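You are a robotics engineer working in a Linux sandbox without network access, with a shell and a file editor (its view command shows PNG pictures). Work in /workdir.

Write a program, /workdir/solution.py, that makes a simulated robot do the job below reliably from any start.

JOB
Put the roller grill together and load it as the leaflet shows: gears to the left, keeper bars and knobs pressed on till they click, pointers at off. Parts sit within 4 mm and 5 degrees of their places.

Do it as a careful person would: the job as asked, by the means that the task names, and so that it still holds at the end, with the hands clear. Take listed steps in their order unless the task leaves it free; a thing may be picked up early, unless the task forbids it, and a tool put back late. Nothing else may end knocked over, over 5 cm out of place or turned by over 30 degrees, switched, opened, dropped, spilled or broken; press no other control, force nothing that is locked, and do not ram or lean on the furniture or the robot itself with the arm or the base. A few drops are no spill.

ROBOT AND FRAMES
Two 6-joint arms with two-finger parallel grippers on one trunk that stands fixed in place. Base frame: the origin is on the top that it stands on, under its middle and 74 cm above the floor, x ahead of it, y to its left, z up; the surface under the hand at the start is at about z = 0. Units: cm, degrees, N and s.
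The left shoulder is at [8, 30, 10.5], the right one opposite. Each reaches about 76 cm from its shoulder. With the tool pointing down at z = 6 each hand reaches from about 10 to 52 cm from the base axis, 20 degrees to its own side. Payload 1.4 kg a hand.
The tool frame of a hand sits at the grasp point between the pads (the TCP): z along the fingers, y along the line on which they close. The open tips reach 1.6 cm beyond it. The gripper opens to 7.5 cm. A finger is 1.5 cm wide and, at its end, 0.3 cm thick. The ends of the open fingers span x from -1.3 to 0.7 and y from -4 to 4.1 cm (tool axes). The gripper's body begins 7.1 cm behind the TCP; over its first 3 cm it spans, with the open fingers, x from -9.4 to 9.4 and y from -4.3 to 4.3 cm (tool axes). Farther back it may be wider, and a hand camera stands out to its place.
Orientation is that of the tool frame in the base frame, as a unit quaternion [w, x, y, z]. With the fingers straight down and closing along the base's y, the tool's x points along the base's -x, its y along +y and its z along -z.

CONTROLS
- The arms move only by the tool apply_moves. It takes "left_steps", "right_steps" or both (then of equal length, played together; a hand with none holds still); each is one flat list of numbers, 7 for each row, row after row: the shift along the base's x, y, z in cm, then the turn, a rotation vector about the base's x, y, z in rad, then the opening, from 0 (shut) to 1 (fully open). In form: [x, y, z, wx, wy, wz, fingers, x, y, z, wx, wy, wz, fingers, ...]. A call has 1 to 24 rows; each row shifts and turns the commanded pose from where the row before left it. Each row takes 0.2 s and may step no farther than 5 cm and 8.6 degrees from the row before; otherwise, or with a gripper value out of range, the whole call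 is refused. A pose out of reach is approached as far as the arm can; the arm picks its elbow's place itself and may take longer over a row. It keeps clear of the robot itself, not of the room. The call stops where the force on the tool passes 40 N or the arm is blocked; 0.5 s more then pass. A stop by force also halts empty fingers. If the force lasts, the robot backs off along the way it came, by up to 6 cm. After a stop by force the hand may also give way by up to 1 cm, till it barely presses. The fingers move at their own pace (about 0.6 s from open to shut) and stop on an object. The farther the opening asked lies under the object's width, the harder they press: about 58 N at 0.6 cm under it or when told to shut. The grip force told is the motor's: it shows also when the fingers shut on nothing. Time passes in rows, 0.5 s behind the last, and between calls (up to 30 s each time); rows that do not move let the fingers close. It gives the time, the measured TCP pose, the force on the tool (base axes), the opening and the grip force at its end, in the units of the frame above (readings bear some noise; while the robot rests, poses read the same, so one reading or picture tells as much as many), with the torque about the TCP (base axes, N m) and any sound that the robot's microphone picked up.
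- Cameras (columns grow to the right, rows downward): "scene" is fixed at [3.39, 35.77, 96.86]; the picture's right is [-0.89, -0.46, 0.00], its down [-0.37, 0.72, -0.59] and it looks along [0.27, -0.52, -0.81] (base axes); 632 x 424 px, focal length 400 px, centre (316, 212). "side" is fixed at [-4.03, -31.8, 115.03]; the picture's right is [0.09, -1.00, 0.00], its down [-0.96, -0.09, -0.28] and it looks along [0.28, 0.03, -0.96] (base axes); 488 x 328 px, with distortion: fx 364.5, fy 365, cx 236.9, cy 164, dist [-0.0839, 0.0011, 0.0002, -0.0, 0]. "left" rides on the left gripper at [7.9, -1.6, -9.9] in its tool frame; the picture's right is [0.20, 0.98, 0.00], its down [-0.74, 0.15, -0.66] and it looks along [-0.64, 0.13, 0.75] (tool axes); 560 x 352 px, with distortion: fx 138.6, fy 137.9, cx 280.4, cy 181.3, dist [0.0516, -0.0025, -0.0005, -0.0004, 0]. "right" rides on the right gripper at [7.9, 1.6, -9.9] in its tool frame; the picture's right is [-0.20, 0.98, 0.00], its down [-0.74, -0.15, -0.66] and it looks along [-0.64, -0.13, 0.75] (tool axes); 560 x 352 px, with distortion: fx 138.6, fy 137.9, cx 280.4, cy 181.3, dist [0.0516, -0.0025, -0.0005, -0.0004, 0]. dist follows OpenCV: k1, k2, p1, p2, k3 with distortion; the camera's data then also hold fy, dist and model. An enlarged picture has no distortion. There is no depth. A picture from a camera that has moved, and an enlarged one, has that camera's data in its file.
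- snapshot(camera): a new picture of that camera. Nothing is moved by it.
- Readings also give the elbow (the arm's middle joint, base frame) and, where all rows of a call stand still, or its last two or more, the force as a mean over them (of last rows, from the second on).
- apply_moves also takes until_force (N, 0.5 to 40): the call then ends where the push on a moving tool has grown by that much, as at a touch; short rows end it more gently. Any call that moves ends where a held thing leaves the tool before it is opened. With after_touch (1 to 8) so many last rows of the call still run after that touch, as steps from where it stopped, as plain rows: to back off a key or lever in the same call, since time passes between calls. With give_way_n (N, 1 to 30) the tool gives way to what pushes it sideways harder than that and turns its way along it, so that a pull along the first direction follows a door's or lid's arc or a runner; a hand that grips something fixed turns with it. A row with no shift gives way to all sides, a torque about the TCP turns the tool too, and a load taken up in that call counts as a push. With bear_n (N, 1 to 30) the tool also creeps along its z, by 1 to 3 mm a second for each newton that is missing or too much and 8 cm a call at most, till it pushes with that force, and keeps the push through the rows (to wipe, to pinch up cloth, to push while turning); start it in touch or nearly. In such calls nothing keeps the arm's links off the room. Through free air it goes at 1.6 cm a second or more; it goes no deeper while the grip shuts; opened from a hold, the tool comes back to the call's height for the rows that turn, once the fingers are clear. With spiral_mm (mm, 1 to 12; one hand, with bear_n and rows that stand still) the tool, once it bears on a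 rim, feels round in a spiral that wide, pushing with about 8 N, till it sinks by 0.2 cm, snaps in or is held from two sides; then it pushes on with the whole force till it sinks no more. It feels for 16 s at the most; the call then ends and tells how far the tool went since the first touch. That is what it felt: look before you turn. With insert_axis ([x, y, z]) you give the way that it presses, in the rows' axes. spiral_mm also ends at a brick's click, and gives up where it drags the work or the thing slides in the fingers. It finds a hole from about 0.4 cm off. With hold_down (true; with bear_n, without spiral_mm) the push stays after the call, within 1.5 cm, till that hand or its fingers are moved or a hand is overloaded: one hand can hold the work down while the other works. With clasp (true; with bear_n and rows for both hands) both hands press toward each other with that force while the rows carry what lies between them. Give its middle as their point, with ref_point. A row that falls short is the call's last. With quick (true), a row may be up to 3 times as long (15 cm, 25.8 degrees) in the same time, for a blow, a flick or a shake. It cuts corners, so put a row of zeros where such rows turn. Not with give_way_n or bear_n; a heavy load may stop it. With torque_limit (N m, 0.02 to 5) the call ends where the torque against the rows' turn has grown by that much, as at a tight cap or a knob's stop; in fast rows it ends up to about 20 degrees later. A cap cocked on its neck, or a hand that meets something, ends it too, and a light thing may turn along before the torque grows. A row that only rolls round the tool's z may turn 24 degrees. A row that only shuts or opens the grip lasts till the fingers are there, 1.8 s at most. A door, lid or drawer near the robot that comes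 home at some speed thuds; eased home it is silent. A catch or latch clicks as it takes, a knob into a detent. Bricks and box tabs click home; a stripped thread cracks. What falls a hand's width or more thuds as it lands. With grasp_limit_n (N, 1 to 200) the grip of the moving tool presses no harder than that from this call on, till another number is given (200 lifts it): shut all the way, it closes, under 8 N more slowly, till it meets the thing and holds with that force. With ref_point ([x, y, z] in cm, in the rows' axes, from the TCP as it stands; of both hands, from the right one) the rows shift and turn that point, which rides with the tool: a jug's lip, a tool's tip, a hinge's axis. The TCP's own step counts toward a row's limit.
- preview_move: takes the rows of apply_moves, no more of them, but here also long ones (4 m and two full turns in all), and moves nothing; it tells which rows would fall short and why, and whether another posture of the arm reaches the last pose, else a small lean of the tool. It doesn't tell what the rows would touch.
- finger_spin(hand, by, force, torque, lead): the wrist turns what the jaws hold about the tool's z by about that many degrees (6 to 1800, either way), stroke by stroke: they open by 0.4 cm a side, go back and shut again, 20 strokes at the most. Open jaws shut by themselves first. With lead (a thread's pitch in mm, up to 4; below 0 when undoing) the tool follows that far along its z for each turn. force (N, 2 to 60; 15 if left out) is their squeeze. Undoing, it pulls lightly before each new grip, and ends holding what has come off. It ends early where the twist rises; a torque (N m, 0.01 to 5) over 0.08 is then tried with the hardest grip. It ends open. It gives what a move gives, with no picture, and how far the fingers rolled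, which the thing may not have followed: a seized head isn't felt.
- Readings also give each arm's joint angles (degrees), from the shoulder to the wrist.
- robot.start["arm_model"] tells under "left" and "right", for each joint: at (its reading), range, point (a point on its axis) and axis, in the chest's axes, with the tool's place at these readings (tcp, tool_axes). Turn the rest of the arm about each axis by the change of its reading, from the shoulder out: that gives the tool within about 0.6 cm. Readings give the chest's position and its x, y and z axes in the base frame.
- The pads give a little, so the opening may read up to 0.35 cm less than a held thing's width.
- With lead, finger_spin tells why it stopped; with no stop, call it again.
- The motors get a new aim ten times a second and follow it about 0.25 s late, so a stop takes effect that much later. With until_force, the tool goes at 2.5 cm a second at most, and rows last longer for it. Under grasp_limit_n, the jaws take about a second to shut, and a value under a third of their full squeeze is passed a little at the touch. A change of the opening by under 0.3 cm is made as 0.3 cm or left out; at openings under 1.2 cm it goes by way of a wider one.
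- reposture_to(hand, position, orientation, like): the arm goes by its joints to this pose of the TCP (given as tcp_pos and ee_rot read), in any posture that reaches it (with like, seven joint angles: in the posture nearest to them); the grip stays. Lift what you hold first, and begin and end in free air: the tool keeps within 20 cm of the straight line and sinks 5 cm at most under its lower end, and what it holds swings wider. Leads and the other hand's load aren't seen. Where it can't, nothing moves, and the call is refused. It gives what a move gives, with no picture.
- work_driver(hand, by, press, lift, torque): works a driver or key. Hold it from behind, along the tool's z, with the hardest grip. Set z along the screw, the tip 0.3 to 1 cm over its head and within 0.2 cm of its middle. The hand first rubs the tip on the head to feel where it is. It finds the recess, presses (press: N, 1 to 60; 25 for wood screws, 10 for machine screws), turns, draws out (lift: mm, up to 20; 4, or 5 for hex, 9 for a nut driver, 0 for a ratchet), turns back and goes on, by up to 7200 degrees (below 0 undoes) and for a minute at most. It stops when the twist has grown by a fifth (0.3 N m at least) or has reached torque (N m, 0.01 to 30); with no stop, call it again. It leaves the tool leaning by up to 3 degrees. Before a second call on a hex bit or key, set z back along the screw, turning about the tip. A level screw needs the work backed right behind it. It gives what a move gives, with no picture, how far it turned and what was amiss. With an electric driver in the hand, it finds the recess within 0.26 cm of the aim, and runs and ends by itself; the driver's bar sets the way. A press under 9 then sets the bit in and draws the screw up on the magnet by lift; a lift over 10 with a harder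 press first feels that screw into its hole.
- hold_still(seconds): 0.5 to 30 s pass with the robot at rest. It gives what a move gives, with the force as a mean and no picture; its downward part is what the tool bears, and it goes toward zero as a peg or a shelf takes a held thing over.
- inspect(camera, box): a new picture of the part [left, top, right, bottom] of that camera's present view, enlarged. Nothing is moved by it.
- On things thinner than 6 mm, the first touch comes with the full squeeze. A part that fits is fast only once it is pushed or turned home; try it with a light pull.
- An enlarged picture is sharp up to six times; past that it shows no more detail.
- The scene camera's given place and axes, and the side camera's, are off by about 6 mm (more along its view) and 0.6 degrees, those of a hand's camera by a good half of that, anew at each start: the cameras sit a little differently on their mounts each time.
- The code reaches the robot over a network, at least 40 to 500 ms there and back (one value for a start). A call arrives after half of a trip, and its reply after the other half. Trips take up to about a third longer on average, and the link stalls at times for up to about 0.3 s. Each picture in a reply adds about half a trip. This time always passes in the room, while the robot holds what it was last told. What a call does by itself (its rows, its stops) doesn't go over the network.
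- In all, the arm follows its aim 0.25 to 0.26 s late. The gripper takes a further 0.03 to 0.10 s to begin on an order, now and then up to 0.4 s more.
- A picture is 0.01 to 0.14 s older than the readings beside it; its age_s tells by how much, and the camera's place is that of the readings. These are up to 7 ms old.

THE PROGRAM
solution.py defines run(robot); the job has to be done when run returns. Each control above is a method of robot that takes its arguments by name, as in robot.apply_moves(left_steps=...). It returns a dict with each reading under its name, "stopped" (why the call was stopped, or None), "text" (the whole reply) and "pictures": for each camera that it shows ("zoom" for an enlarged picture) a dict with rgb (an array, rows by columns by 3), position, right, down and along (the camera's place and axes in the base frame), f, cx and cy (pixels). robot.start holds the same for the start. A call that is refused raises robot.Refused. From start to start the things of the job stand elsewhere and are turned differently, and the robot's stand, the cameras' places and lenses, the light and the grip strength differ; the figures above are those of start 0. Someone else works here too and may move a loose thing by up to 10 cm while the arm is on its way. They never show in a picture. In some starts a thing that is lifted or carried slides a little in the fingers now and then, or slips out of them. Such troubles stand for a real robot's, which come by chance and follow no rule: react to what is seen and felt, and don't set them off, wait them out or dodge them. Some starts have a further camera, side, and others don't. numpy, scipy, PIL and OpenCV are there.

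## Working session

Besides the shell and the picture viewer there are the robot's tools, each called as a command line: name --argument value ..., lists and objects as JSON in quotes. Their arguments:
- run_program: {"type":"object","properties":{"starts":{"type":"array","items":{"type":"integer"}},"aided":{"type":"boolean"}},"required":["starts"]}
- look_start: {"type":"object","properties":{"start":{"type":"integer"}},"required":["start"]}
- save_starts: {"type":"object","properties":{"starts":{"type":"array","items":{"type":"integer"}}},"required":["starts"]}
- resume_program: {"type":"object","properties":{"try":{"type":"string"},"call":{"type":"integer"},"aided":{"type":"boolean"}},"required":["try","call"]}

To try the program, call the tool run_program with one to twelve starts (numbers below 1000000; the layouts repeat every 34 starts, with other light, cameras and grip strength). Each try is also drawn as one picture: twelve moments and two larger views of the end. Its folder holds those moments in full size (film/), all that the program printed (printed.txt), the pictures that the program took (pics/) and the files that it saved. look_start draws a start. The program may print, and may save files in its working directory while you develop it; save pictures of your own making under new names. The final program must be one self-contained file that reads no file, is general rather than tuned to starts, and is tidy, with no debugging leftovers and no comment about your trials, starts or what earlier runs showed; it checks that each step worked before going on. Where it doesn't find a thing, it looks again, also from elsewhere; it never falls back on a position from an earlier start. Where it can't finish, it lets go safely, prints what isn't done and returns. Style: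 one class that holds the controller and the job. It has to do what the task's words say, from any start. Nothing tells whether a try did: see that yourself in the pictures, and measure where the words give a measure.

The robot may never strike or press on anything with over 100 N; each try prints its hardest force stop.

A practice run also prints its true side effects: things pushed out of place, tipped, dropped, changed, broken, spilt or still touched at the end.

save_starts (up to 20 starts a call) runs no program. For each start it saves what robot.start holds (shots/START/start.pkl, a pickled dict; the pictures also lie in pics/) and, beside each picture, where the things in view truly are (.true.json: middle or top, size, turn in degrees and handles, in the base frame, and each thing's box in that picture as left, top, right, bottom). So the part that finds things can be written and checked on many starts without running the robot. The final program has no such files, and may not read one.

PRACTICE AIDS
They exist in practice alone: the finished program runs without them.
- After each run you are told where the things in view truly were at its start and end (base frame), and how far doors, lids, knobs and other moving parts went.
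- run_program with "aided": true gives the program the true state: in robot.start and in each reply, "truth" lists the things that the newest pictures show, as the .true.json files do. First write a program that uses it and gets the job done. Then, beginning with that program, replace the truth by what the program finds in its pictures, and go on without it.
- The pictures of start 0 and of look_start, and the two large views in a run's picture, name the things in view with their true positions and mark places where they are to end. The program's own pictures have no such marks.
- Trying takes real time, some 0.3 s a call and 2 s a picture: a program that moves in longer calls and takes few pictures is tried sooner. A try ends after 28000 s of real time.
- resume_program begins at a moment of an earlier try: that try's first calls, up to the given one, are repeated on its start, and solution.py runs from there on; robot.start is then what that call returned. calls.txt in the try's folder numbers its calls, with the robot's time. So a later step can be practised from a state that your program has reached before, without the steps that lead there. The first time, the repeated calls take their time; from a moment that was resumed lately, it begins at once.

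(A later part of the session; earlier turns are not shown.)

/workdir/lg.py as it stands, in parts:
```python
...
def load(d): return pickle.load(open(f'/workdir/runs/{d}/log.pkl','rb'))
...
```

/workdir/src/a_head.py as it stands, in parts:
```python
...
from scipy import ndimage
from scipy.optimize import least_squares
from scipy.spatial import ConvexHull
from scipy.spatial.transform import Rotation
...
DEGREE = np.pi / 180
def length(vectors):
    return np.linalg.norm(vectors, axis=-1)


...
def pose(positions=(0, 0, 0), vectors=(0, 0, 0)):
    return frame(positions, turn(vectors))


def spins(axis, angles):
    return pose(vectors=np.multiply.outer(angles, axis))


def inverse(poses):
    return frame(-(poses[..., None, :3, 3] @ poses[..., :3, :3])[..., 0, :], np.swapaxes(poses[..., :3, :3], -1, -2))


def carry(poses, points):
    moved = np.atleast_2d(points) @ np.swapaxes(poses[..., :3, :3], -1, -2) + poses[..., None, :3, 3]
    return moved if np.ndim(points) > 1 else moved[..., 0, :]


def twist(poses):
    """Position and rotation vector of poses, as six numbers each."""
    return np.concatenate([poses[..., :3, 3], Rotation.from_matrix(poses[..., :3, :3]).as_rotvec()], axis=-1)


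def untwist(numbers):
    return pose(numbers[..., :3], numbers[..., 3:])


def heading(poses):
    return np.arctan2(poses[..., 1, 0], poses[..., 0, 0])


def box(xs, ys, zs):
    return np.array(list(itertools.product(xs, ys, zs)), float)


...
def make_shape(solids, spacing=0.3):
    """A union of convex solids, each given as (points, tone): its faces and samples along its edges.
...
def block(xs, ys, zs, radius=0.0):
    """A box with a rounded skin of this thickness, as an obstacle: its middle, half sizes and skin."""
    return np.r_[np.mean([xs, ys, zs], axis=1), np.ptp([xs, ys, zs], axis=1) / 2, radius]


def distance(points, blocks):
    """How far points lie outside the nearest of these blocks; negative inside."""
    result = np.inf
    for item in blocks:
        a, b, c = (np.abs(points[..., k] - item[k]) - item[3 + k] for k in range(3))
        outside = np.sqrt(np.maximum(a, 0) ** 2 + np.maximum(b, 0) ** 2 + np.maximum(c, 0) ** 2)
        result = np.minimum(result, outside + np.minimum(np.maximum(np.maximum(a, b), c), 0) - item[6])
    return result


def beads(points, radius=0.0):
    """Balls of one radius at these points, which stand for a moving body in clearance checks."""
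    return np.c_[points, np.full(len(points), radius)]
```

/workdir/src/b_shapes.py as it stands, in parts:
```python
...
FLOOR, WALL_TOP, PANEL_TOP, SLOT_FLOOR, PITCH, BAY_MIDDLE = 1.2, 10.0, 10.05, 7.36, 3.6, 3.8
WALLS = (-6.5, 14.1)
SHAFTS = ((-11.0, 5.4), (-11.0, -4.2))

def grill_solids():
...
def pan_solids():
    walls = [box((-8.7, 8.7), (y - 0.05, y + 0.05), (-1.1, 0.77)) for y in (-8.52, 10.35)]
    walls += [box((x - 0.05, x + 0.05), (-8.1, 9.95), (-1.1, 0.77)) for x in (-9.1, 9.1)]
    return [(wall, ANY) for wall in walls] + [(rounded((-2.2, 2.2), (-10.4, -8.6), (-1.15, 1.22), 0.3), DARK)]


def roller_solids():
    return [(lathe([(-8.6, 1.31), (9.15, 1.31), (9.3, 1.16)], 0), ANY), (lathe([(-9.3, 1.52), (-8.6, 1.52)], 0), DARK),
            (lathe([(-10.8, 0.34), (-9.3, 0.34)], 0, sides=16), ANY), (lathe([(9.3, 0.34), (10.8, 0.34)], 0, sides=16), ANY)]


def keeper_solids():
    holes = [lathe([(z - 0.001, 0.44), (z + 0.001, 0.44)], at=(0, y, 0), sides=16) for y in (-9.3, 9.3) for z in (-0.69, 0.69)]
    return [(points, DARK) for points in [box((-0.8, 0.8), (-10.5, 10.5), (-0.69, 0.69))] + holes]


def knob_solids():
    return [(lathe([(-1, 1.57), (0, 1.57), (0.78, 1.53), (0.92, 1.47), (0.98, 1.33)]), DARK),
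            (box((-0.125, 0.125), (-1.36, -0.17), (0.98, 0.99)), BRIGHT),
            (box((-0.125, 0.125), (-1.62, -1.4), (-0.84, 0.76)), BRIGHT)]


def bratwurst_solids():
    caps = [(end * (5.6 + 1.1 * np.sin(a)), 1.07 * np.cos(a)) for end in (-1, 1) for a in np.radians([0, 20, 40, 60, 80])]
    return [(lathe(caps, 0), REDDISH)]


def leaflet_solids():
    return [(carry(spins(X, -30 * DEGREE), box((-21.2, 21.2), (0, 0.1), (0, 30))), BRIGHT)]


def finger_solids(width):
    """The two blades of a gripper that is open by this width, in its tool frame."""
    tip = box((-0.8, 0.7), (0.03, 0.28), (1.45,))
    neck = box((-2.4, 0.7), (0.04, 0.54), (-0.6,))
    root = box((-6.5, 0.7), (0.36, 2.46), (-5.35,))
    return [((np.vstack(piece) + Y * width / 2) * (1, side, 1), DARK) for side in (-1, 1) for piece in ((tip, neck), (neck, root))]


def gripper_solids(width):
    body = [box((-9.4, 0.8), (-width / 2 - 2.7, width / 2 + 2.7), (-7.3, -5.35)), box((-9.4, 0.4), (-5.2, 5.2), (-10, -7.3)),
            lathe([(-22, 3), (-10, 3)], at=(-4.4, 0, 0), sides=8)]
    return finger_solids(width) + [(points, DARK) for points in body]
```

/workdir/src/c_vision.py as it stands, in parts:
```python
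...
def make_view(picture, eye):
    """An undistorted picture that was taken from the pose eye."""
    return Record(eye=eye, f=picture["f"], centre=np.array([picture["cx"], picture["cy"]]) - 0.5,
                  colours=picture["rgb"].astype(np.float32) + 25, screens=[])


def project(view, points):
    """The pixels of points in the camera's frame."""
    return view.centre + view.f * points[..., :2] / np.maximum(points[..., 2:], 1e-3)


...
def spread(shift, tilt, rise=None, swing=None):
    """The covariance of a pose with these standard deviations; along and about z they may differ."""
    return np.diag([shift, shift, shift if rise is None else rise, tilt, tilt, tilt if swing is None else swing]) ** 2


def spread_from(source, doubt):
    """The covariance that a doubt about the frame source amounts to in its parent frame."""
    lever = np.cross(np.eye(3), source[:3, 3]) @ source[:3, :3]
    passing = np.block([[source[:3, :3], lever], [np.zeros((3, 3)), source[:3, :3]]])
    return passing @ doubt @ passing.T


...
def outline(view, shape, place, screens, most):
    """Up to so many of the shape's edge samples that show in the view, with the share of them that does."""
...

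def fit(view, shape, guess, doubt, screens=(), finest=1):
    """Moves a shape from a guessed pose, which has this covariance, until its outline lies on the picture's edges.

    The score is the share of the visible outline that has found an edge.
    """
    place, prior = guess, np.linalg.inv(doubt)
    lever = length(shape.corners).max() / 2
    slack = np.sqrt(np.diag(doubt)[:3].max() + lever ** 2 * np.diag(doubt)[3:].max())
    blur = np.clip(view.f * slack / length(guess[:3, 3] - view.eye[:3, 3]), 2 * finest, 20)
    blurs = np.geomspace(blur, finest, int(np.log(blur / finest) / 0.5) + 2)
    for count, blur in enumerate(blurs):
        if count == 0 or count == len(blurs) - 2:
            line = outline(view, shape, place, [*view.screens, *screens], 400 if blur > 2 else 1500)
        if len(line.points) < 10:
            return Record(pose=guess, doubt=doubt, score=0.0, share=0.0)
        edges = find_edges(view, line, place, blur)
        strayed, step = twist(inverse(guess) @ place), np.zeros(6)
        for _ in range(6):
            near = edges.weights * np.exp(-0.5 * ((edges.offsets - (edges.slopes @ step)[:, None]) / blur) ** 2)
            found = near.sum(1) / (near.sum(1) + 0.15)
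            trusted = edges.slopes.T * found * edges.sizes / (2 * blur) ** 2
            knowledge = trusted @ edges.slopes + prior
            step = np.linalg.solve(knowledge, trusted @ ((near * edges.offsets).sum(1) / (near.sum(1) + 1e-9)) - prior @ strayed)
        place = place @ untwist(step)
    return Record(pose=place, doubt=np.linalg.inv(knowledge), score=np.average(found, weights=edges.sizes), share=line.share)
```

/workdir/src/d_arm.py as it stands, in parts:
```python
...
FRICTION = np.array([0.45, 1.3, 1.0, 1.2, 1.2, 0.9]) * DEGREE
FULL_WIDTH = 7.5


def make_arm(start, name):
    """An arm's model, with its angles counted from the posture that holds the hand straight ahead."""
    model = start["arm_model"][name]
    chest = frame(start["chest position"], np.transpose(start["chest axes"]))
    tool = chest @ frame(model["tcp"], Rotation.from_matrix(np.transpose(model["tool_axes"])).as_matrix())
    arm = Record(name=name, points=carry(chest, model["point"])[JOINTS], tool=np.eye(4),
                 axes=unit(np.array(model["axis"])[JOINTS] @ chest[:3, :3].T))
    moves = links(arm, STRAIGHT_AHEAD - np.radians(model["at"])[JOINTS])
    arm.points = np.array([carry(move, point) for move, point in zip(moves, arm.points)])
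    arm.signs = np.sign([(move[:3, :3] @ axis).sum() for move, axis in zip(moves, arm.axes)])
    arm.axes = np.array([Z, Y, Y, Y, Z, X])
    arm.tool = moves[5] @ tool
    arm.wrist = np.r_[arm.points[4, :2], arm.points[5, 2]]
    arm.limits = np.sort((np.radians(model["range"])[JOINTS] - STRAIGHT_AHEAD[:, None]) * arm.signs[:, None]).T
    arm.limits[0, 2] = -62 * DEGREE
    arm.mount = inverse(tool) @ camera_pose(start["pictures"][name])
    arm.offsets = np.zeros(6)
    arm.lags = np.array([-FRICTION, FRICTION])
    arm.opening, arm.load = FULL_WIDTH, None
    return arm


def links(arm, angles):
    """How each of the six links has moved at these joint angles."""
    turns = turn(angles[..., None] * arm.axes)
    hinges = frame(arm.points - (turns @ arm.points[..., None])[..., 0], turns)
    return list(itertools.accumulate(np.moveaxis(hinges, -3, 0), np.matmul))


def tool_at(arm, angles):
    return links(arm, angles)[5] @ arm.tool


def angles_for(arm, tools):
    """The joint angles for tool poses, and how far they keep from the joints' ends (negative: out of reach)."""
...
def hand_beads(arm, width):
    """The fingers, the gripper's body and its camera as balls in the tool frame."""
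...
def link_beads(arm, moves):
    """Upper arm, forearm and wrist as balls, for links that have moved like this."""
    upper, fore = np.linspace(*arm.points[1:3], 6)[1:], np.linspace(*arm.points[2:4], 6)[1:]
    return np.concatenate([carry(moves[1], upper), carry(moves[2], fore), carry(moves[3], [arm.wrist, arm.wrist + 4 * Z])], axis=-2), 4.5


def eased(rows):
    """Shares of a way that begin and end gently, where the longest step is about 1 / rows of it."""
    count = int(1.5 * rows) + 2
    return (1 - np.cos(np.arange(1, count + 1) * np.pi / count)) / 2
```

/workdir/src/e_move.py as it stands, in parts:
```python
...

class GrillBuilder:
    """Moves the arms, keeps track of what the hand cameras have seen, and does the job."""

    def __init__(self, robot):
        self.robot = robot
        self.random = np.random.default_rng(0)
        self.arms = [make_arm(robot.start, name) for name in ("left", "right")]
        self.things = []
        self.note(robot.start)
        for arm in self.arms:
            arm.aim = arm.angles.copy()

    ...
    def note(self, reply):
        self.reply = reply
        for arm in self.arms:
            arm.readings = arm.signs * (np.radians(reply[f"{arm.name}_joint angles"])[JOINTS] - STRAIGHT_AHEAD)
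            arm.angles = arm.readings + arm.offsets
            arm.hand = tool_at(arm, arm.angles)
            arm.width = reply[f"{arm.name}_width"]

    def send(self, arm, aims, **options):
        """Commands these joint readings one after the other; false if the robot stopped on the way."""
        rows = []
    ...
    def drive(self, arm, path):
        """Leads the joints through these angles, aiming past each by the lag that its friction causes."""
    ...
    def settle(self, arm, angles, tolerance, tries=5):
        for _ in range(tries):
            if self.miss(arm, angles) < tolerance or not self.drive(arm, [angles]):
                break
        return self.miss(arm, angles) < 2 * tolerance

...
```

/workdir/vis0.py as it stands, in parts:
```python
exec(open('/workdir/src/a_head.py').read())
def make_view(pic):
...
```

View /workdir/m.png

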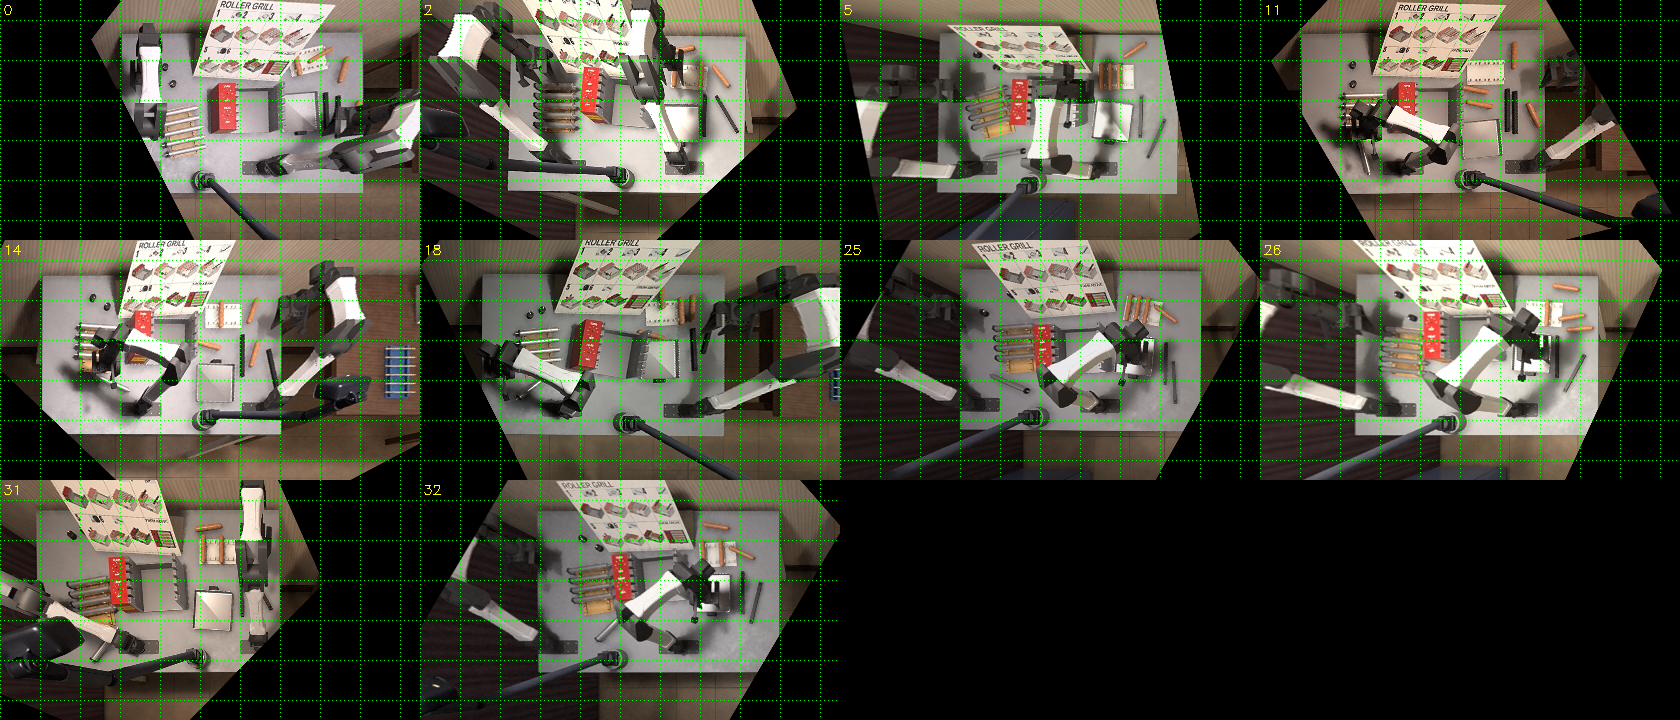

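```bash
cd /workdir
python - <<'EOF'
s=open('/workdir/src/b_shapes.py').read()
s+='''def along(axis, half, count):
    return np.linspace(-half, half, count)[:, None] * axis


def make_kind(name, solids, spacing, blocks, **more):
    return Record(name=name, shape=make_shape(solids, spacing), blocks=blocks, **more)


GRILL = make_kind(
    "grill", grill_solids(), 0.4,
    [block((-14.8, 14.8), (-10.5, 10.5), (0, FLOOR)), block((-14.8, -5.8), (-10.5, 10.5), (0, WALL_TOP)),
     block((13.4, 14.8), (-10.5, 10.5), (0, WALL_TOP)), block((-5.8, 13.4), (9.85, 10.5), (0, 5)),
     *[block((x, x), (y, y), (WALL_TOP, 10.8), 0.3) for x, y in (*SHAFTS, *itertools.product(WALLS, (-9.3, 9.3)))]])
LEAFLET = make_kind(
    "leaflet", leaflet_solids(), 1.0,
    [block((-21.2, 21.2), (y, 18), (0, (y + 1.5) * 1.73)) for y in np.arange(0, 15, 1.5)])
PAN = make_kind(
    "drip pan", pan_solids(), 0.4,
    [block((-9.15, 9.15), (-8.6, 10.4), (-1.2, 0.8)), block((-2.2, 2.2), (-10.4, -8.6), (-1.2, 1.2))],
    balls=beads(np.vstack([box(np.linspace(-8.2, 8.2, 5), np.linspace(-7.6, 9.4, 5), [-0.2]), [(0, -9.5, 0)]]), 0.95))
ROLLER = make_kind(
    "roller", roller_solids(), 0.3,
    [block((-9.3, 9.5), (0, 0), (0, 0), 1.33)],
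    balls=np.vstack([beads(along(X, 7.9, 9), 1.33), beads(along(X, 10.5, 2), 0.35)]))
KEEPER = make_kind(
    "keeper bar", keeper_solids(), 0.3,
    [block((-0.8, 0.8), (-10.5, 10.5), (-0.7, 0.7))],
    balls=beads(along(Y, 9.9, 13), 0.7))
KNOB = make_kind(
    "knob", knob_solids(), 0.15,
    [block((0, 0), (0, 0), (-0.6, -0.4), 1.6)],
    balls=beads(box((-0.5, 0.5), (-0.5, 0.5), [0]), 1.0))
BRATWURST = make_kind(
    "bratwurst", bratwurst_solids(), 0.3,
    [block((-5.6, 5.6), (0, 0), (0, 0), 1.1)],
    balls=beads(along(X, 5.6, 7), 1.1))
FINGERS = make_shape(finger_solids(FULL_WIDTH))
ROOM = [block((75, 99), (-200, 200), (0, 200)), block((-3, -3), (0, 0), (0, 60), 6)]

'''
s=s.replace("WALLS = (-6.5, 14.1)","WALLS = (-6.5, 14.1)\nFULL_WIDTH = 7.5")
open('/workdir/src/b_shapes.py','w').write(s)
s=open('/workdir/src/d_arm.py').read()
s=s.replace("FULL_WIDTH = 7.5\n","FINGER_BEADS = 48\n")
s=s.replace('''def eased(rows)''','''def arm_blocks(arm):
    """An arm as an obstacle: its foot, its upper arm and the rest, each as (link, blocks)."""
    foot, shoulder, elbow, wrist = arm.points[:4]
    return [(0, [block(*np.transpose([foot - 6 * Z, foot + 4 * Z]), 5)]), (1, [block(*np.transpose([shoulder, elbow]), 4.2)]),
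            (2, [block(*np.transpose([elbow, wrist]), 4.5)]),
            (5, [block(*np.transpose([arm.wrist + (0, -5, -12), arm.wrist + (17, 5, 4)]), 2)])]


def eased(rows)''')
open('/workdir/src/d_arm.py','w').write(s)
s=open('/workdir/src/e_move.py').read()
s=s.replace('''            arm.width = reply[f"{arm.name}_width"]
''','''            arm.width = reply[f"{arm.name}_width"]
            if arm.load:
                arm.load.pose = arm.hand @ arm.load.grip
''')
s=s.replace('''        self.things = []
''','''        self.things = []
        self.unseen = [block((5, 75), (-200, 200), (0, 12)), block((47, 75), (-200, 200), (0, 18)), block((55, 75), (-200, 200), (0, 28))]
''')
s+='''    def clearance(self, arm, angles, opening, load=None, grip=None, ignored=()):
        """For stacked joint angles: where the beads of hand, load and arm are, and how far from any obstacle."""
        moves = links(arm, angles)
        tools = moves[5] @ arm.tool
        balls = hand_beads(arm, opening)
        points, radii = carry(tools, balls[:, :3]), balls[:, 3]
        if load:
            points = np.concatenate([points, carry(tools @ grip, load.kind.balls[:, :3])], axis=-2)
            radii = np.r_[radii, load.kind.balls[:, 3]]
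        own = np.min([distance(carry(inverse(moves[link]), points), blocks) for link, blocks in arm_blocks(arm)[:2]], axis=0)
        limbs, radius = link_beads(arm, moves)
        points = np.concatenate([points, limbs], axis=-2)
        gaps = points[..., 2].copy()
        gaps[..., :len(radii)] = np.minimum(gaps[..., :len(radii)], own)
        other = self.arms[arm is self.arms[0]]
        obstacles = [(np.eye(4), ROOM + self.unseen)]
        obstacles += [(links(other, other.angles)[link], blocks) for link, blocks in arm_blocks(other)]
        obstacles += [(thing.pose, thing.kind.blocks) for thing in self.things if not any(thing is item for item in (load, *ignored))]
        for place, blocks in obstacles:
            local = carry(inverse(place), points.reshape(-1, 3)).reshape(points.shape)
            near = distance(local, [around(blocks)]) < 8
            gaps[near] = np.minimum(gaps[near], distance(local[near], blocks))
        return points, gaps - np.r_[radii, np.full(limbs.shape[-2], radius)]

    def route(self, arm, goal, margin):
        """A curve of joint angles to the goal that keeps off all obstacles, or None."""
        shares = np.r_[0, eased(22)]
        weights = np.c_[(1 - shares) ** 3, 3 * shares * (1 - shares) ** 2, 3 * shares ** 2 * (1 - shares), shares ** 3]
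        for scatter in (0, 0.1, 0.2, 0.3, 0.3, 0.45, 0.45, 0.6, 0.6, 0.9, 0.9, 1.2, 1.2):
            knots = np.tile(np.linspace(arm.angles, goal, 4), (20 if scatter else 1, 1, 1))
            knots[:, 1:3] += scatter * self.random.normal((0, -0.7, -0.2, 0.3, 0, 0), (0.4, 0.6, 0.6, 0.7, 0.4, 0.6), (len(knots), 2, 6))
            knots[:, 1:3] = np.clip(knots[:, 1:3], *(arm.limits + arm.offsets))
            curves = weights @ knots
            points, gaps = self.clearance(arm, curves, arm.opening, arm.load, arm.load and arm.load.grip)
            leaving, nearing = (gaps[:, [end]] - 0.3 + 0.25 * length(points - points[:, [end]]) for end in (0, -1))
            clear = (gaps > np.minimum(margin, np.minimum(leaving, nearing))).all((1, 2))
            if clear.any():
                return min(zip(length(np.diff(points, axis=1)).sum((1, 2))[clear], curves[clear]), key=lambda item: item[0])[1]
        return None

    def travel(self, arm, goal, margin=2.5):
        """Takes the arm to these joint angles by a free way; false if there is none or it is stopped."""
        curve = self.route(arm, goal, margin)
        if curve is None:
            return False
        tools = tool_at(arm, curve)
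        steps = twist(inverse(tools[:-1]) @ tools[1:])
        rows = np.r_[0, np.cumsum(np.maximum(length(steps[:, :3]) / 4, length(steps[:, 3:]) / 0.125) + 1e-6)]
        legs = int(rows[-1] / 14) + 1
        for leg in range(legs):
            marks = (leg + eased(rows[-1] / legs)) * rows[-1] / legs
            if not self.drive(arm, np.transpose([np.interp(marks, rows, angles) for angles in curve.T])):
                return False
        return self.settle(arm, goal, 0.8, 2)

    def park(self, arm):
        """Folds an arm up, turned away from the other one."""
        return self.travel(arm, np.array([np.sign(arm.points[0, 1]) * 35, -15, 5, 65, 0, 0]) * DEGREE)

'''
open('/workdir/src/e_move.py','w').write(s)
s=open('/workdir/src/a_head.py').read()
s=s.replace('''def distance(points''','''def around(blocks):
    """The smallest block that holds all of these."""
    middles, halves = np.array(blocks)[:, :3], np.array(blocks)[:, 3:6] + np.array(blocks)[:, 6:]
    return block(*zip((middles - halves).min(0), (middles + halves).max(0)))


def distance(points''').replace("from scipy.optimize import least_squares\n","")
open('/workdir/src/a_head.py','w').write(s)
EOF
cat > src/f_see.py <<'EOF'
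    # ------------------------------------------------------------ looking

    def look_from_above(self, arm, target, reach, earlier=()):
        """Takes the hand camera to a steep view of a point, unlike the earlier joint angles; false if it can't."""
        count = 1500
        slants = self.random.normal(0, 0.4, (count, 3)) * (1, 1, 0)
        ranges = reach * self.random.uniform(0.85, 1.2, count)
        sights = pose(target, slants) @ spins(Z, self.random.uniform(-np.pi, np.pi, count)) @ pose(ranges[:, None] * Z, np.pi * X)
        tools = sights @ pose(vectors=self.random.normal((0, 0.17, 0), (0.12, 0.03, 0), (count, 3))) @ pose(-arm.mount[:3, 3])
        angles, spare = angles_for(arm, tools)
        costs = 4 * length(slants) ** 2 + 3 * np.abs(np.log(ranges / reach)) + 0.3 * length(angles - arm.angles)
        costs += sum(3 * np.exp(-length((angles - past) * (2, 2, 2, 1.5, 1.5, 1)) ** 2) for past in earlier)
        chosen = [index for index in np.argsort(costs) if spare[index] > 4 * DEGREE][:60]
        if chosen:
            gaps = self.clearance(arm, angles[chosen], arm.opening)[1].min(1)
            chosen = np.array(chosen)[gaps > 4]
        return any(self.travel(arm, angles[index]) for index in chosen[:3])

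    def picture(self, arm, points):
        """A view from the hand camera that is enlarged to show these points."""
        eye, lens = arm.hand @ arm.mount, self.robot.start["pictures"][arm.name]
        local = carry(inverse(eye), points)
        flat = np.clip(local[:, :2] / np.maximum(local[:, 2:], 0.1), -2, 2)
        pixels = (lens["cx"], lens["cy"]) + lens["f"] * flat * (1 + lens["dist"][0] * length(flat)[:, None] ** 2)
        size = np.array(lens["rgb"].shape[1::-1])
        low, high = np.clip([pixels.min(0) - 6, pixels.max(0) + 6], 0, size)
        half = np.maximum((high - low) / 2, size / 10)
        middle = np.clip((low + high) / 2, half, size - half)
        reply = self.robot.inspect(camera=arm.name, box=np.r_[middle - half, middle + half].round().astype(int).tolist())
        view = make_view(reply["pictures"]["zoom"], eye)
        view.arm, view.screens = arm, [(make_shape(gripper_solids(arm.width), 20), arm.hand, 0.25)]
        return view

    def best_fit(self, view, shape, guess, doubt, screens=(), tries=1, enough=0.72):
        """The best of several fits, which begin at the guess and at likely poses around it."""
        best = fit(view, shape, guess, doubt, screens)
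        for _ in range(tries - 1):
            if best.score < enough:
                start = guess @ untwist(self.random.multivariate_normal(np.zeros(6), doubt))
                best = max(best, fit(view, shape, guess, doubt, screens, start), key=lambda item: item.score)
        return best

    # ------------------------------------------------------------ calibrating the arms on the grill

    def calibrate(self):
        """Learns each arm's joint offsets and its camera's true mount, from views of its fingers and of the grill.

        The state holds twelve numbers for each arm, then the grill's x, y and heading.
        """
        errors = np.r_[np.array([1, 0.7, 0.7, 3, 2, 2]) * DEGREE, [0.3] * 3, [0.4 * DEGREE] * 3]
        self.state, self.state_doubt = np.zeros(27), np.diag(np.r_[errors, errors, 0, 0, 0]) ** 2
        for number, arm in enumerate(self.arms):
            self.park(self.arms[1 - number])
            earlier, good = [], 0
            while good < 6 and len(earlier) < 14:
                self.look_from_above(arm, self.grill.pose[:3, 3] + 6 * Z, 34, earlier)
                earlier.append(arm.angles)
                good += self.learn_from_grill(arm, number)
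                if len(earlier) <= 2:
                    self.learn_from_fingers(arm, number)
            if good < 3:
                raise Stuck(f"the {arm.name} camera can't make out the grill")

    def learn_from_fingers(self, arm, number):
        view = self.picture(arm, carry(arm.hand, FINGERS.corners))
        view.screens = []
        self.learn(view, FINGERS, lambda states: inverse(arm.given_mount @ untwist(states[..., 12 * number + 6:][..., :6])),
                   spread(0.02, 0.001), 0.5)

    def learn_from_grill(self, arm, number):
        def predict(states):
            own, grill = states[..., 12 * number:], states[..., 24:]
            eyes = tool_at(arm, arm.readings + own[..., :6]) @ arm.given_mount @ untwist(own[..., 6:12])
            return inverse(eyes) @ pose(grill * (1, 1, 0), grill * (0, 0, 1))

        view = self.picture(arm, carry(self.grill.pose, GRILL.shape.corners * (1.3, 1.4, 1)))
        for attempt in range(2):
            if attempt or not self.state_doubt[24, 24]:
                place = self.spot_grill(view)
                if place is None:
                    return False
                self.state[24:] = *place[:2, 3], heading(place)
                self.state_doubt[24:], self.state_doubt[:, 24:] = 0, 0
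                self.state_doubt[24:, 24:] = np.diag([2, 2, 0.08]) ** 2
            if self.learn(view, GRILL.shape, predict, spread_from(inverse(predict(self.state)), ARM_DOUBT), 0.7):
                self.grill.pose = pose(self.state[24:] * (1, 1, 0), self.state[24:] * (0, 0, 1))
                return True
        return False

    def learn(self, view, shape, predict, noise, enough):
        """A Kalman update from a fit of a shape, whose pose before the camera follows from the state by predict."""
        def slopes(state):
            return twist(inverse(predict(state)) @ predict(state + 1e-5 * np.eye(27))).T / 1e-5

        prior, doubt = self.state, self.state_doubt
        expected = slopes(prior) @ doubt @ slopes(prior).T + noise
        found = self.best_fit(view, shape, view.eye @ predict(prior), 3 * expected, tries=25, enough=enough + 0.03)
        seen, state = inverse(view.eye) @ found.pose, prior
        surprise = twist(inverse(predict(prior)) @ seen)
        if found.score < enough or surprise @ np.linalg.solve(expected + found.doubt, surprise) > 60:
            return False
        for _ in range(3):
            slope = slopes(state)
            gain = doubt @ slope.T @ np.linalg.inv(slope @ doubt @ slope.T + found.doubt + noise)
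            state = prior + gain @ (twist(inverse(predict(state)) @ seen) + slope @ (state - prior))
        self.state, self.state_doubt = state, doubt - gain @ slope @ doubt
        for arm, own in zip(self.arms, state[:24].reshape(2, 12)):
            arm.offsets, arm.mount = own[:6], arm.given_mount @ untwist(own[6:])
        self.note(self.reply)
        return True

    def find_leaflet(self, arm):
        """Finds the leaflet that stands behind the grill, so that the arms can keep off it."""
        guess = pose((52, self.grill.pose[1, 3] + 4, 0), -np.pi / 2 * Z)
        earlier = []
        for _ in range(4):
            self.look_from_above(arm, carry(guess, (0, 0, 8)), 45, earlier)
            earlier.append(arm.angles)
            view = self.picture(arm, carry(guess, LEAFLET.shape.corners * (1.6, 1.3, 1.2)))
            found = self.best_fit(view, LEAFLET.shape, guess, spread(4, 0.006, 0.2, 0.05), [(GRILL.shape, self.grill.pose, 0.3)], 30, 0.85)
            if found.score > 0.75 and found.share > 0.5:
                self.things.append(Record(kind=LEAFLET, pose=found.pose))
                return found.pose[1, 3]
        raise Stuck("the leaflet can't be made out, so the arms can't keep off it")

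EOF
python - <<'EOF'
s=open('/workdir/src/c_vision.py').read()
s=s.replace("def fit(view, shape, guess, doubt, screens=(), finest=1):","def fit(view, shape, guess, doubt, screens=(), start=None):")
s=s.replace("place, prior = guess, np.linalg.inv(doubt)","place, prior = guess if start is None else start, np.linalg.inv(doubt)")
s=s.replace("2 * finest, 20)","2, 20)").replace("np.geomspace(blur, finest, int(np.log(blur / finest) / 0.5) + 2)","np.geomspace(blur, 1, int(2 * np.log(blur)) + 2)")
open('/workdir/src/c_vision.py','w').write(s)
s=open('/workdir/src/d_arm.py').read()
s=s.replace("    arm.mount = inverse(tool)","    arm.mount = arm.given_mount = inverse(tool)")
s=s.replace("FINGER_BEADS = 48\n","FINGER_BEADS = 48\nARM_DOUBT = spread(0.07, 0.003)\n")
open('/workdir/src/d_arm.py','w').write(s)
s=open('/workdir/src/e_move.py').read()
s=s.replace('''class GrillBuilder''','''Stuck = TimeoutError


class GrillBuilder''')
open('/workdir/src/e_move.py','w').write(s)
EOF
cat > dev.py <<'EOF'

# ================= development only
import pickle, time, traceback
np.set_printoptions(precision=2,suppress=True,linewidth=190)
LOG=open('log.txt','w'); T0=time.process_time(); SHOTS=[]; COUNT=[0]
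NAMES={'roller grill':GRILL,'drip pan':PAN,'steel roller':ROLLER,'keeper bar':KEEPER,'dial knob':KNOB,'bratwurst':BRATWURST}
def say(*a): print(f'[{COUNT[0]} {time.process_time()-T0:.0f}s]',*a,file=LOG,flush=True)
def brief(T): t=twist(T); return np.r_[t[:3],np.degrees(t[3:])]
def true_pose(t):
    c=np.array(t['centre'],float)
    if t['name']=='roller grill': c[2]=0
    return pose(c,Z*np.radians(t['yaw']))
class Tap:
    def __init__(s,r): s.r=r; s.start=r.start; s.Refused=r.Refused; s.truth=r.start.get('truth')
    def __getattr__(s,n):
        f=getattr(s.r,n)
        def g(**k):
            COUNT[0]+=1; r=f(**k)
            if r.get('truth'): s.truth=r['truth']
            if r.get('stopped'): say('STOP',r['stopped'])
            for l in r['text'].split('\n'):
                if any(w in l for w in('sound','click','thud','short','heard')): say('TEXT',l[:200])
            return r
        return g
def overlay(view,shape,place,screens=(),im=None,col=(0,255,0)):
    if im is None: im=np.ascontiguousarray((view.colours-25).astype(np.uint8)[:,:,::-1])
    l=outline(view,shape,place,[*view.screens,*screens],600)
    for u in project(view,carry(inverse(view.eye)@place,l.points)).round().astype(int): im[u[1],u[0]]=col
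    return im
class Dev(GrillBuilder):
    def picture(self,arm,points):
        v=super().picture(arm,points); v.id=len(SHOTS); v.call=COUNT[0]
        SHOTS.append(dict(png=cv2.imencode('.png',(v.colours-25).astype(np.uint8))[1],eye=v.eye,f=v.f,centre=v.centre,hand=arm.hand,width=arm.width,arm=arm.name,angles=arm.angles,truth=self.robot.truth,fits=[],tag=getattr(self,'tag',''),call=COUNT[0]))
        return v
    def best_fit(self,view,shape,guess,doubt,screens=(),*a,**k):
        r=super().best_fit(view,shape,guess,doubt,screens,*a,**k)
        name=next((q.name for q in (*NAMES.values(),LEAFLET) if q.shape is shape),'fingers')
        SHOTS[view.id]['fits'].append(dict(name=name,guess=guess,doubt=doubt,pose=r.pose,score=r.score,share=r.share,screens=[(next((q.name for q in (*NAMES.values(),LEAFLET) if q.shape is s),None),p,g) for s,p,g in screens]))
        err=''
        if self.robot.truth:
            c=[inverse(true_pose(t))@r.pose for t in self.robot.truth if t['name'] in NAMES and NAMES[t['name']].shape is shape]
            if c: err='err '+str(brief(min(c,key=lambda T:length(T[:3,3]))))
        say(f'v{view.id} {name} {r.score:.2f} sh{r.share:.2f} d',brief(inverse(guess)@r.pose),err)
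        return r
    def travel(self,arm,goal,*a,**k):
        ok=super().travel(arm,goal,*a,**k)
        if not ok: say('travel failed',arm.name,np.degrees(goal),np.degrees(arm.angles))
        return ok
def finish(c):
    pickle.dump(SHOTS,open('shots.pkl','wb')); say('end',c.reply['time'])
EOF
cat > x2.py <<'EOF'
class Exp(Dev):
    def spot_grill(self,view):
        return [true_pose(t) for t in self.robot.truth if t['name']=='roller grill'][0]@pose((1,-1,0),Z*0.04)
def run(robot):
    c=Exp(Tap(robot))
    try:
        c.grill=Record(kind=GRILL,pose=c.spot_grill(None)); c.things.append(c.grill)
        c.park(c.arms[0]); c.calibrate(); say(np.degrees(c.state[:6]),c.state[6:12],np.degrees(c.state[12:18]),c.state[18:]); say(np.degrees(np.sqrt(np.diag(c.state_doubt))[:6]))
        mid=c.find_leaflet(c.arms[1]); c.unseen=[block((5,75),(-200,200),(0,5))]
        c.tag='survey'
        spots=[np.array([x,mid+y,1.5]) for y in (-48,-24,0,24,48) for x in (16,36,56) if y or x<20]
        for a in c.arms[::-1]:
            mine=[p for p in spots if (p[1]>0)==(a.name=='left')]
            for p in sorted(mine,key=lambda p:np.arctan2(p[1]-a.points[0,1],p[0]-6)):
                if c.look_from_above(a,p,34): c.picture(a,p+box((-20,20),(-20,20),[0]))
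                else: say('no view',p)
            c.park(a)
    except Exception: say(traceback.format_exc())
    finally: finish(c)
EOF
cat > mk.sh <<'EOF'
#!/bin/bash
cat /workdir/src/[a-y]_*.py /workdir/dev.py /workdir/$1 > /workdir/solution.py; python -m py_compile /workdir/solution.py
EOF
chmod +x mk.sh; ./mk.sh x2.py
```

```text
(no output)
```

run_program --starts '[5,14]' --aided true

```text
start 5: the program ran to its end; ended at 12 s after 18 calls; force stops 0; side effects: none; picture: runs/012_start5/film.png
truly, at the start (base frame, cm): roller grill middle [39.2, -9.4, 5.6], turned -92.0 degrees; drip pan middle [29.0, -37.4, 1.2], turned -97.0 degrees; steel roller middle [13.3, 15.1, 1.4], turned 101.0 degrees; steel roller middle [29.2, 20.3, 2.7], turned -73.0 degrees; steel roller middle [33.8, 21.6, 2.7], turned -73.0 degrees; steel roller middle [38.4, 23.0, 2.7], turned -73.0 degrees; steel roller middle [43.0, 24.4, 2.7], turned -73.0 degrees; bratwurst middle [51.9, -32.1, 2.1], turned 1.0 degrees; bratwurst middle [52.0, -36.5, 2.1], turned 1.0 degrees; bratwurst middle [52.1, -40.9, 2.1], turned 1.0 degrees; bratwurst middle [65.5, -48.1, 1.1], turned -56.0 degrees; keeper bar middle [32.3, -51.5, 0.7], turned -91.0 degrees; dial knob middle [56.3, 20.0, 1.0], turned -71.0 degrees; keeper bar middle [21.3, -59.4, 0.7], turned 66.0 degrees; dial knob middle [62.3, 29.8, 1.0], turned 73.0 degrees; roller rest middle [33.8, 21.6, 1.4], turned -73.0 degrees
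truly, at the end (base frame, cm): roller grill middle [39.2, -9.4, 5.6], turned -92.0 degrees; drip pan middle [29.0, -37.4, 1.2], turned -97.0 degrees; steel roller middle [13.3, 15.1, 1.4], turned 101.0 degrees; steel roller middle [29.2, 20.3, 2.7], turned -73.0 degrees; steel roller middle [33.8, 21.6, 2.7], turned -73.0 degrees; steel roller middle [38.4, 23.0, 2.7], turned -73.0 degrees; steel roller middle [43.0, 24.4, 2.7], turned -73.0 degrees; bratwurst middle [51.9, -32.1, 2.1], turned 1.0 degrees; bratwurst middle [52.0, -36.5, 2.1], turned 1.0 degrees; bratwurst middle [52.1, -40.9, 2.1], turned 1.0 degrees; bratwurst middle [65.5, -48.1, 1.1], turned -56.0 degrees; keeper bar middle [32.3, -51.5, 0.7], turned -91.0 degrees; dial knob middle [56.3, 20.0, 1.0], turned -71.0 degrees; keeper bar middle [21.3, -59.4, 0.7], turned 66.0 degrees; dial knob middle [62.3, 29.8, 1.0], turned 73.0 degrees; sausage board middle [52.0, -38.7, 1.1], turned 1.0 degrees

start 14: the program ran to its end; ended at 21 s after 27 calls; force stops 0; side effects: none; picture: runs/012_start14/film.png
truly, at the start (base frame, cm): roller grill middle [38.4, 22.6, 5.6], turned -91.0 degrees; drip pan middle [19.6, -6.1, 1.2], turned 89.0 degrees; steel roller middle [18.8, 46.1, 1.4], turned -113.0 degrees; steel roller middle [31.4, 53.5, 2.7], turned -94.0 degrees; steel roller middle [36.2, 53.2, 2.7], turned -94.0 degrees; steel roller middle [41.0, 52.8, 2.7], turned -94.0 degrees; steel roller middle [45.8, 52.5, 2.7], turned -94.0 degrees; bratwurst middle [37.8, -2.4, 1.1], turned 75.0 degrees; bratwurst middle [52.5, -8.3, 2.1], turned 0.0 degrees; bratwurst middle [33.1, -25.5, 1.1], turned 164.0 degrees; bratwurst middle [54.7, -24.6, 1.1], turned 160.0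 degrees; keeper bar middle [32.5, -19.8, 0.7], turned -90.0 degrees; dial knob middle [56.9, 47.6, 1.0], turned 150.0 degrees; keeper bar middle [25.4, -35.0, 0.7], turned 102.0 degrees; dial knob middle [61.3, 54.8, 1.0], turned -56.0 degrees; roller rest middle [36.2, 53.2, 1.4], turned -94.0 degrees
truly, at the end (base frame, cm): roller grill middle [38.4, 22.6, 5.6], turned -91.0 degrees; drip pan middle [19.6, -6.1, 1.2], turned 89.0 degrees; steel roller middle [18.8, 46.1, 1.4], turned -113.0 degrees; steel roller middle [31.4, 53.5, 2.7], turned -94.0 degrees; steel roller middle [36.2, 53.2, 2.7], turned -94.0 degrees; steel roller middle [41.0, 52.8, 2.7], turned -94.0 degrees; steel roller middle [45.8, 52.5, 2.7], turned -94.0 degrees; bratwurst middle [37.8, -2.4, 1.1], turned 75.0 degrees; bratwurst middle [52.5, -8.3, 2.1], turned 0.0 degrees; bratwurst middle [33.1, -25.5, 1.1], turned 164.0 degrees; bratwurst middle [54.7, -24.6, 1.1], turned 160.0 degrees; keeper bar middle [32.5, -19.8, 0.7], turned -90.0 degrees; dial knob middle [56.9, 47.6, 1.0], turned 150.0 degrees; keeper bar middle [25.4, -35.0, 0.7], turned 102.0 degrees; dial knob middle [61.3, 54.8, 1.0], turned -56.0 degrees; roller rest middle [36.2, 53.2, 1.4], turned -94.0 degrees
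```

```bash
cd /workdir; cut -c1-200 runs/012_start5/log.txt | head -40; cut -c1-200 runs/012_start14/log.txt | head -20
```

```text
[3 0s] v0 grill 0.00 sh0.00 d [0. 0. 0. 0. 0. 0.] err [ 1.   -1.   -0.    0.    0.    2.29]
[3 0s] v0 grill 0.00 sh0.00 d [0. 0. 0. 0. 0. 0.] err [ 1.   -1.   -0.    0.    0.    2.29]
[4 1s] v1 fingers 0.52 sh1.00 d [-0.44  0.35  0.22  0.09  0.29  0.12] 
[5 2s] v2 grill 0.00 sh0.00 d [0. 0. 0. 0. 0. 0.] err [ 1.   -1.   -0.    0.   -0.    2.29]
[5 2s] v2 grill 0.00 sh0.00 d [0. 0. 0. 0. 0. 0.] err [ 1.   -1.   -0.    0.   -0.    2.29]
[6 2s] v3 fingers 0.51 sh1.00 d [-0.   -0.    0.01  0.05  0.02 -0.01] 
[7 2s] v4 grill 0.00 sh0.00 d [0. 0. 0. 0. 0. 0.] err [ 1.   -1.   -0.   -0.    0.    2.29]
[7 2s] v4 grill 0.00 sh0.00 d [0. 0. 0. 0. 0. 0.] err [ 1.   -1.   -0.   -0.    0.    2.29]
[8 2s] v5 grill 0.00 sh0.00 d [0. 0. 0. 0. 0. 0.] err [ 1.   -1.   -0.   -0.    0.    2.29]
[8 3s] v5 grill 0.00 sh0.00 d [0. 0. 0. 0. 0. 0.] err [ 1.   -1.   -0.   -0.    0.    2.29]
[9 3s] v6 grill 0.00 sh0.00 d [0. 0. 0. 0. 0. 0.] err [ 1.   -1.   -0.   -0.    0.    2.29]
[9 3s] v6 grill 0.00 sh0.00 d [0. 0. 0. 0. 0. 0.] err [ 1.   -1.   -0.   -0.    0.    2.29]
[10 3s] v7 grill 0.00 sh0.00 d [0. 0. 0. 0. 0. 0.] err [ 1.   -1.   -0.   -0.    0.    2.29]
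[10 3s] v7 grill 0.00 sh0.00 d [0. 0. 0. 0. 0. 0.] err [ 1.   -1.   -0.   -0.    0.    2.29]
[11 3s] v8 grill 0.00 sh0.00 d [0. 0. 0. 0. 0. 0.] err [ 1.   -1.   -0.   -0.    0.    2.29]
[11 3s] v8 grill 0.00 sh0.00 d [0. 0. 0. 0. 0. 0.] err [ 1.   -1.   -0.   -0.    0.    2.29]
[12 3s] v9 grill 0.00 sh0.00 d [0. 0. 0. 0. 0. 0.] err [ 1.   -1.   -0.   -0.    0.    2.29]
[12 3s] v9 grill 0.00 sh0.00 d [0. 0. 0. 0. 0. 0.] err [ 1.   -1.   -0.   -0.    0.    2.29]
[13 4s] v10 grill 0.00 sh0.00 d [0. 0. 0. 0. 0. 0.] err [ 1.   -1.   -0.   -0.    0.    2.29]
[13 4s] v10 grill 0.00 sh0.00 d [0. 0. 0. 0. 0. 0.] err [ 1.   -1.   -0.   -0.    0.    2.29]
[14 4s] v11 grill 0.00 sh0.00 d [0. 0. 0. 0. 0. 0.] err [ 1.   -1.   -0.   -0.    0.    2.29]
[14 4s] v11 grill 0.00 sh0.00 d [0. 0. 0. 0. 0. 0.] err [ 1.   -1.   -0.   -0.    0.    2.29]
[15 4s] v12 grill 0.00 sh0.00 d [0. 0. 0. 0. 0. 0.] err [ 1.   -1.   -0.   -0.    0.    2.29]
[15 4s] v12 grill 0.00 sh0.00 d [0. 0. 0. 0. 0. 0.] err [ 1.   -1.   -0.   -0.    0.    2.29]
[16 4s] v13 grill 0.00 sh0.00 d [0. 0. 0. 0. 0. 0.] err [ 1.   -1.   -0.   -0.    0.    2.29]
[16 4s] v13 grill 0.00 sh0.00 d [0. 0. 0. 0. 0. 0.] err [ 1.   -1.   -0.   -0.    0.    2.29]
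[17 4s] v14 grill 0.00 sh0.00 d [0. 0. 0. 0. 0. 0.] err [ 1.   -1.   -0.   -0.    0.    2.29]
[17 5s] v14 grill 0.00 sh0.00 d [0. 0. 0. 0. 0. 0.] err [ 1.   -1.   -0.   -0.    0.    2.29]
[18 5s] v15 grill 0.00 sh0.00 d [0. 0. 0. 0. 0. 0.] err [ 1.   -1.   -0.   -0.    0.    2.29]
[18 5s] v15 grill 0.00 sh0.00 d [0. 0. 0. 0. 0. 0.] err [ 1.   -1.   -0.   -0.    0.    2.29]
[18 5s] Traceback (most recent call last):
  File "solution.py", line 806, in run
    c.park(c.arms[0]); c.calibrate(); say(np.degrees(c.state[:6]),c.state[6:12],np.degrees(c.state[12:18]),c.state[18:]); say(np.degrees(np.sqrt(np.diag(c.state_doubt))[:6]))
                       ~~~~~~~~~~~^^
  File "solution.py", line 685, in calibrate
    raise Stuck(f"the {arm.name} camera can't make out the grill")
TimeoutError: the left camera can't make out the grill

[18 5s] end 6.3
[3 0s] v0 grill 0.83 sh0.25 d [-0.42  1.73  0.95  1.54 -1.37 -1.99] err [ 0.51  0.71  0.95  1.57 -1.34  0.3 ]
[4 1s] v1 fingers 0.48 sh0.99 d [ 0.28  0.36 -0.24 -0.21  0.26  0.03] 
[5 1s] v2 grill 0.83 sh0.24 d [ 0.02 -0.02 -0.02 -0.03 -0.07  0.01] err [-0.22 -0.48 -0.02 -0.03 -0.07  0.15]
[6 2s] v3 fingers 0.48 sh0.98 d [ 0.33  0.37 -0.45 -0.51 -0.05 -0.07] 
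[7 3s] v4 grill 0.83 sh0.24 d [ 0.01 -0.07 -0.03 -0.1  -0.05  0.  ] err [-0.24 -0.54 -0.03 -0.1  -0.05  0.14]
[8 3s] v5 grill 0.83 sh0.24 d [ 0.01 -0.03 -0.04 -0.05 -0.03  0.  ] err [-0.25 -0.5  -0.04 -0.05 -0.03  0.14]
[9 3s] v6 grill 0.82 sh0.24 d [ 0.01 -0.04 -0.03 -0.05 -0.03  0.  ] err [-0.25 -0.51 -0.03 -0.05 -0.03  0.14]
[10 3s] v7 grill 0.83 sh0.24 d [ 0.01 -0.04 -0.03 -0.05 -0.02  0.  ] err [-0.26 -0.51 -0.03 -0.05 -0.02  0.14]
[12 3s] v8 grill 0.00 sh0.00 d [0. 0. 0. 0. 0. 0.] err [-0.26 -0.47 -0.   -0.    0.    0.14]
[12 3s] v8 grill 0.00 sh0.00 d [0. 0. 0. 0. 0. 0.] err [ 1.   -1.   -0.   -0.   -0.    2.29]
[13 4s] v9 fingers 0.53 sh0.99 d [ 0.16  0.07 -0.46  0.05 -0.04 -0.02] 
[14 4s] v10 grill 0.00 sh0.00 d [0. 0. 0. 0. 0. 0.] err [ 1.   -1.   -0.    0.   -0.    2.29]
[14 4s] v10 grill 0.00 sh0.00 d [0. 0. 0. 0. 0. 0.] err [ 1.   -1.   -0.    0.   -0.    2.29]
[15 4s] v11 fingers 0.53 sh1.00 d [ 0.    0.01 -0.   -0.02  0.01  0.04] 
[16 5s] v12 grill 0.00 sh0.00 d [0. 0. 0. 0. 0. 0.] err [ 1.   -1.   -0.    0.    0.    2.29]
[16 5s] v12 grill 0.00 sh0.00 d [0. 0. 0. 0. 0. 0.] err [ 1.   -1.   -0.    0.    0.    2.29]
[17 5s] v13 grill 0.00 sh0.00 d [0. 0. 0. 0. 0. 0.] err [ 1.   -1.   -0.    0.    0.    2.29]
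[17 5s] v13 grill 0.00 sh0.00 d [0. 0. 0. 0. 0. 0.] err [ 1.   -1.   -0.    0.    0.    2.29]
[18 5s] v14 grill 0.00 sh0.00 d [0. 0. 0. 0. 0. 0.] err [ 1.   -1.   -0.    0.    0.    2.29]
[18 5s] v14 grill 0.00 sh0.00 d [0. 0. 0. 0. 0. 0.] err [ 1.   -1.   -0.    0.    0.    2.29]
```

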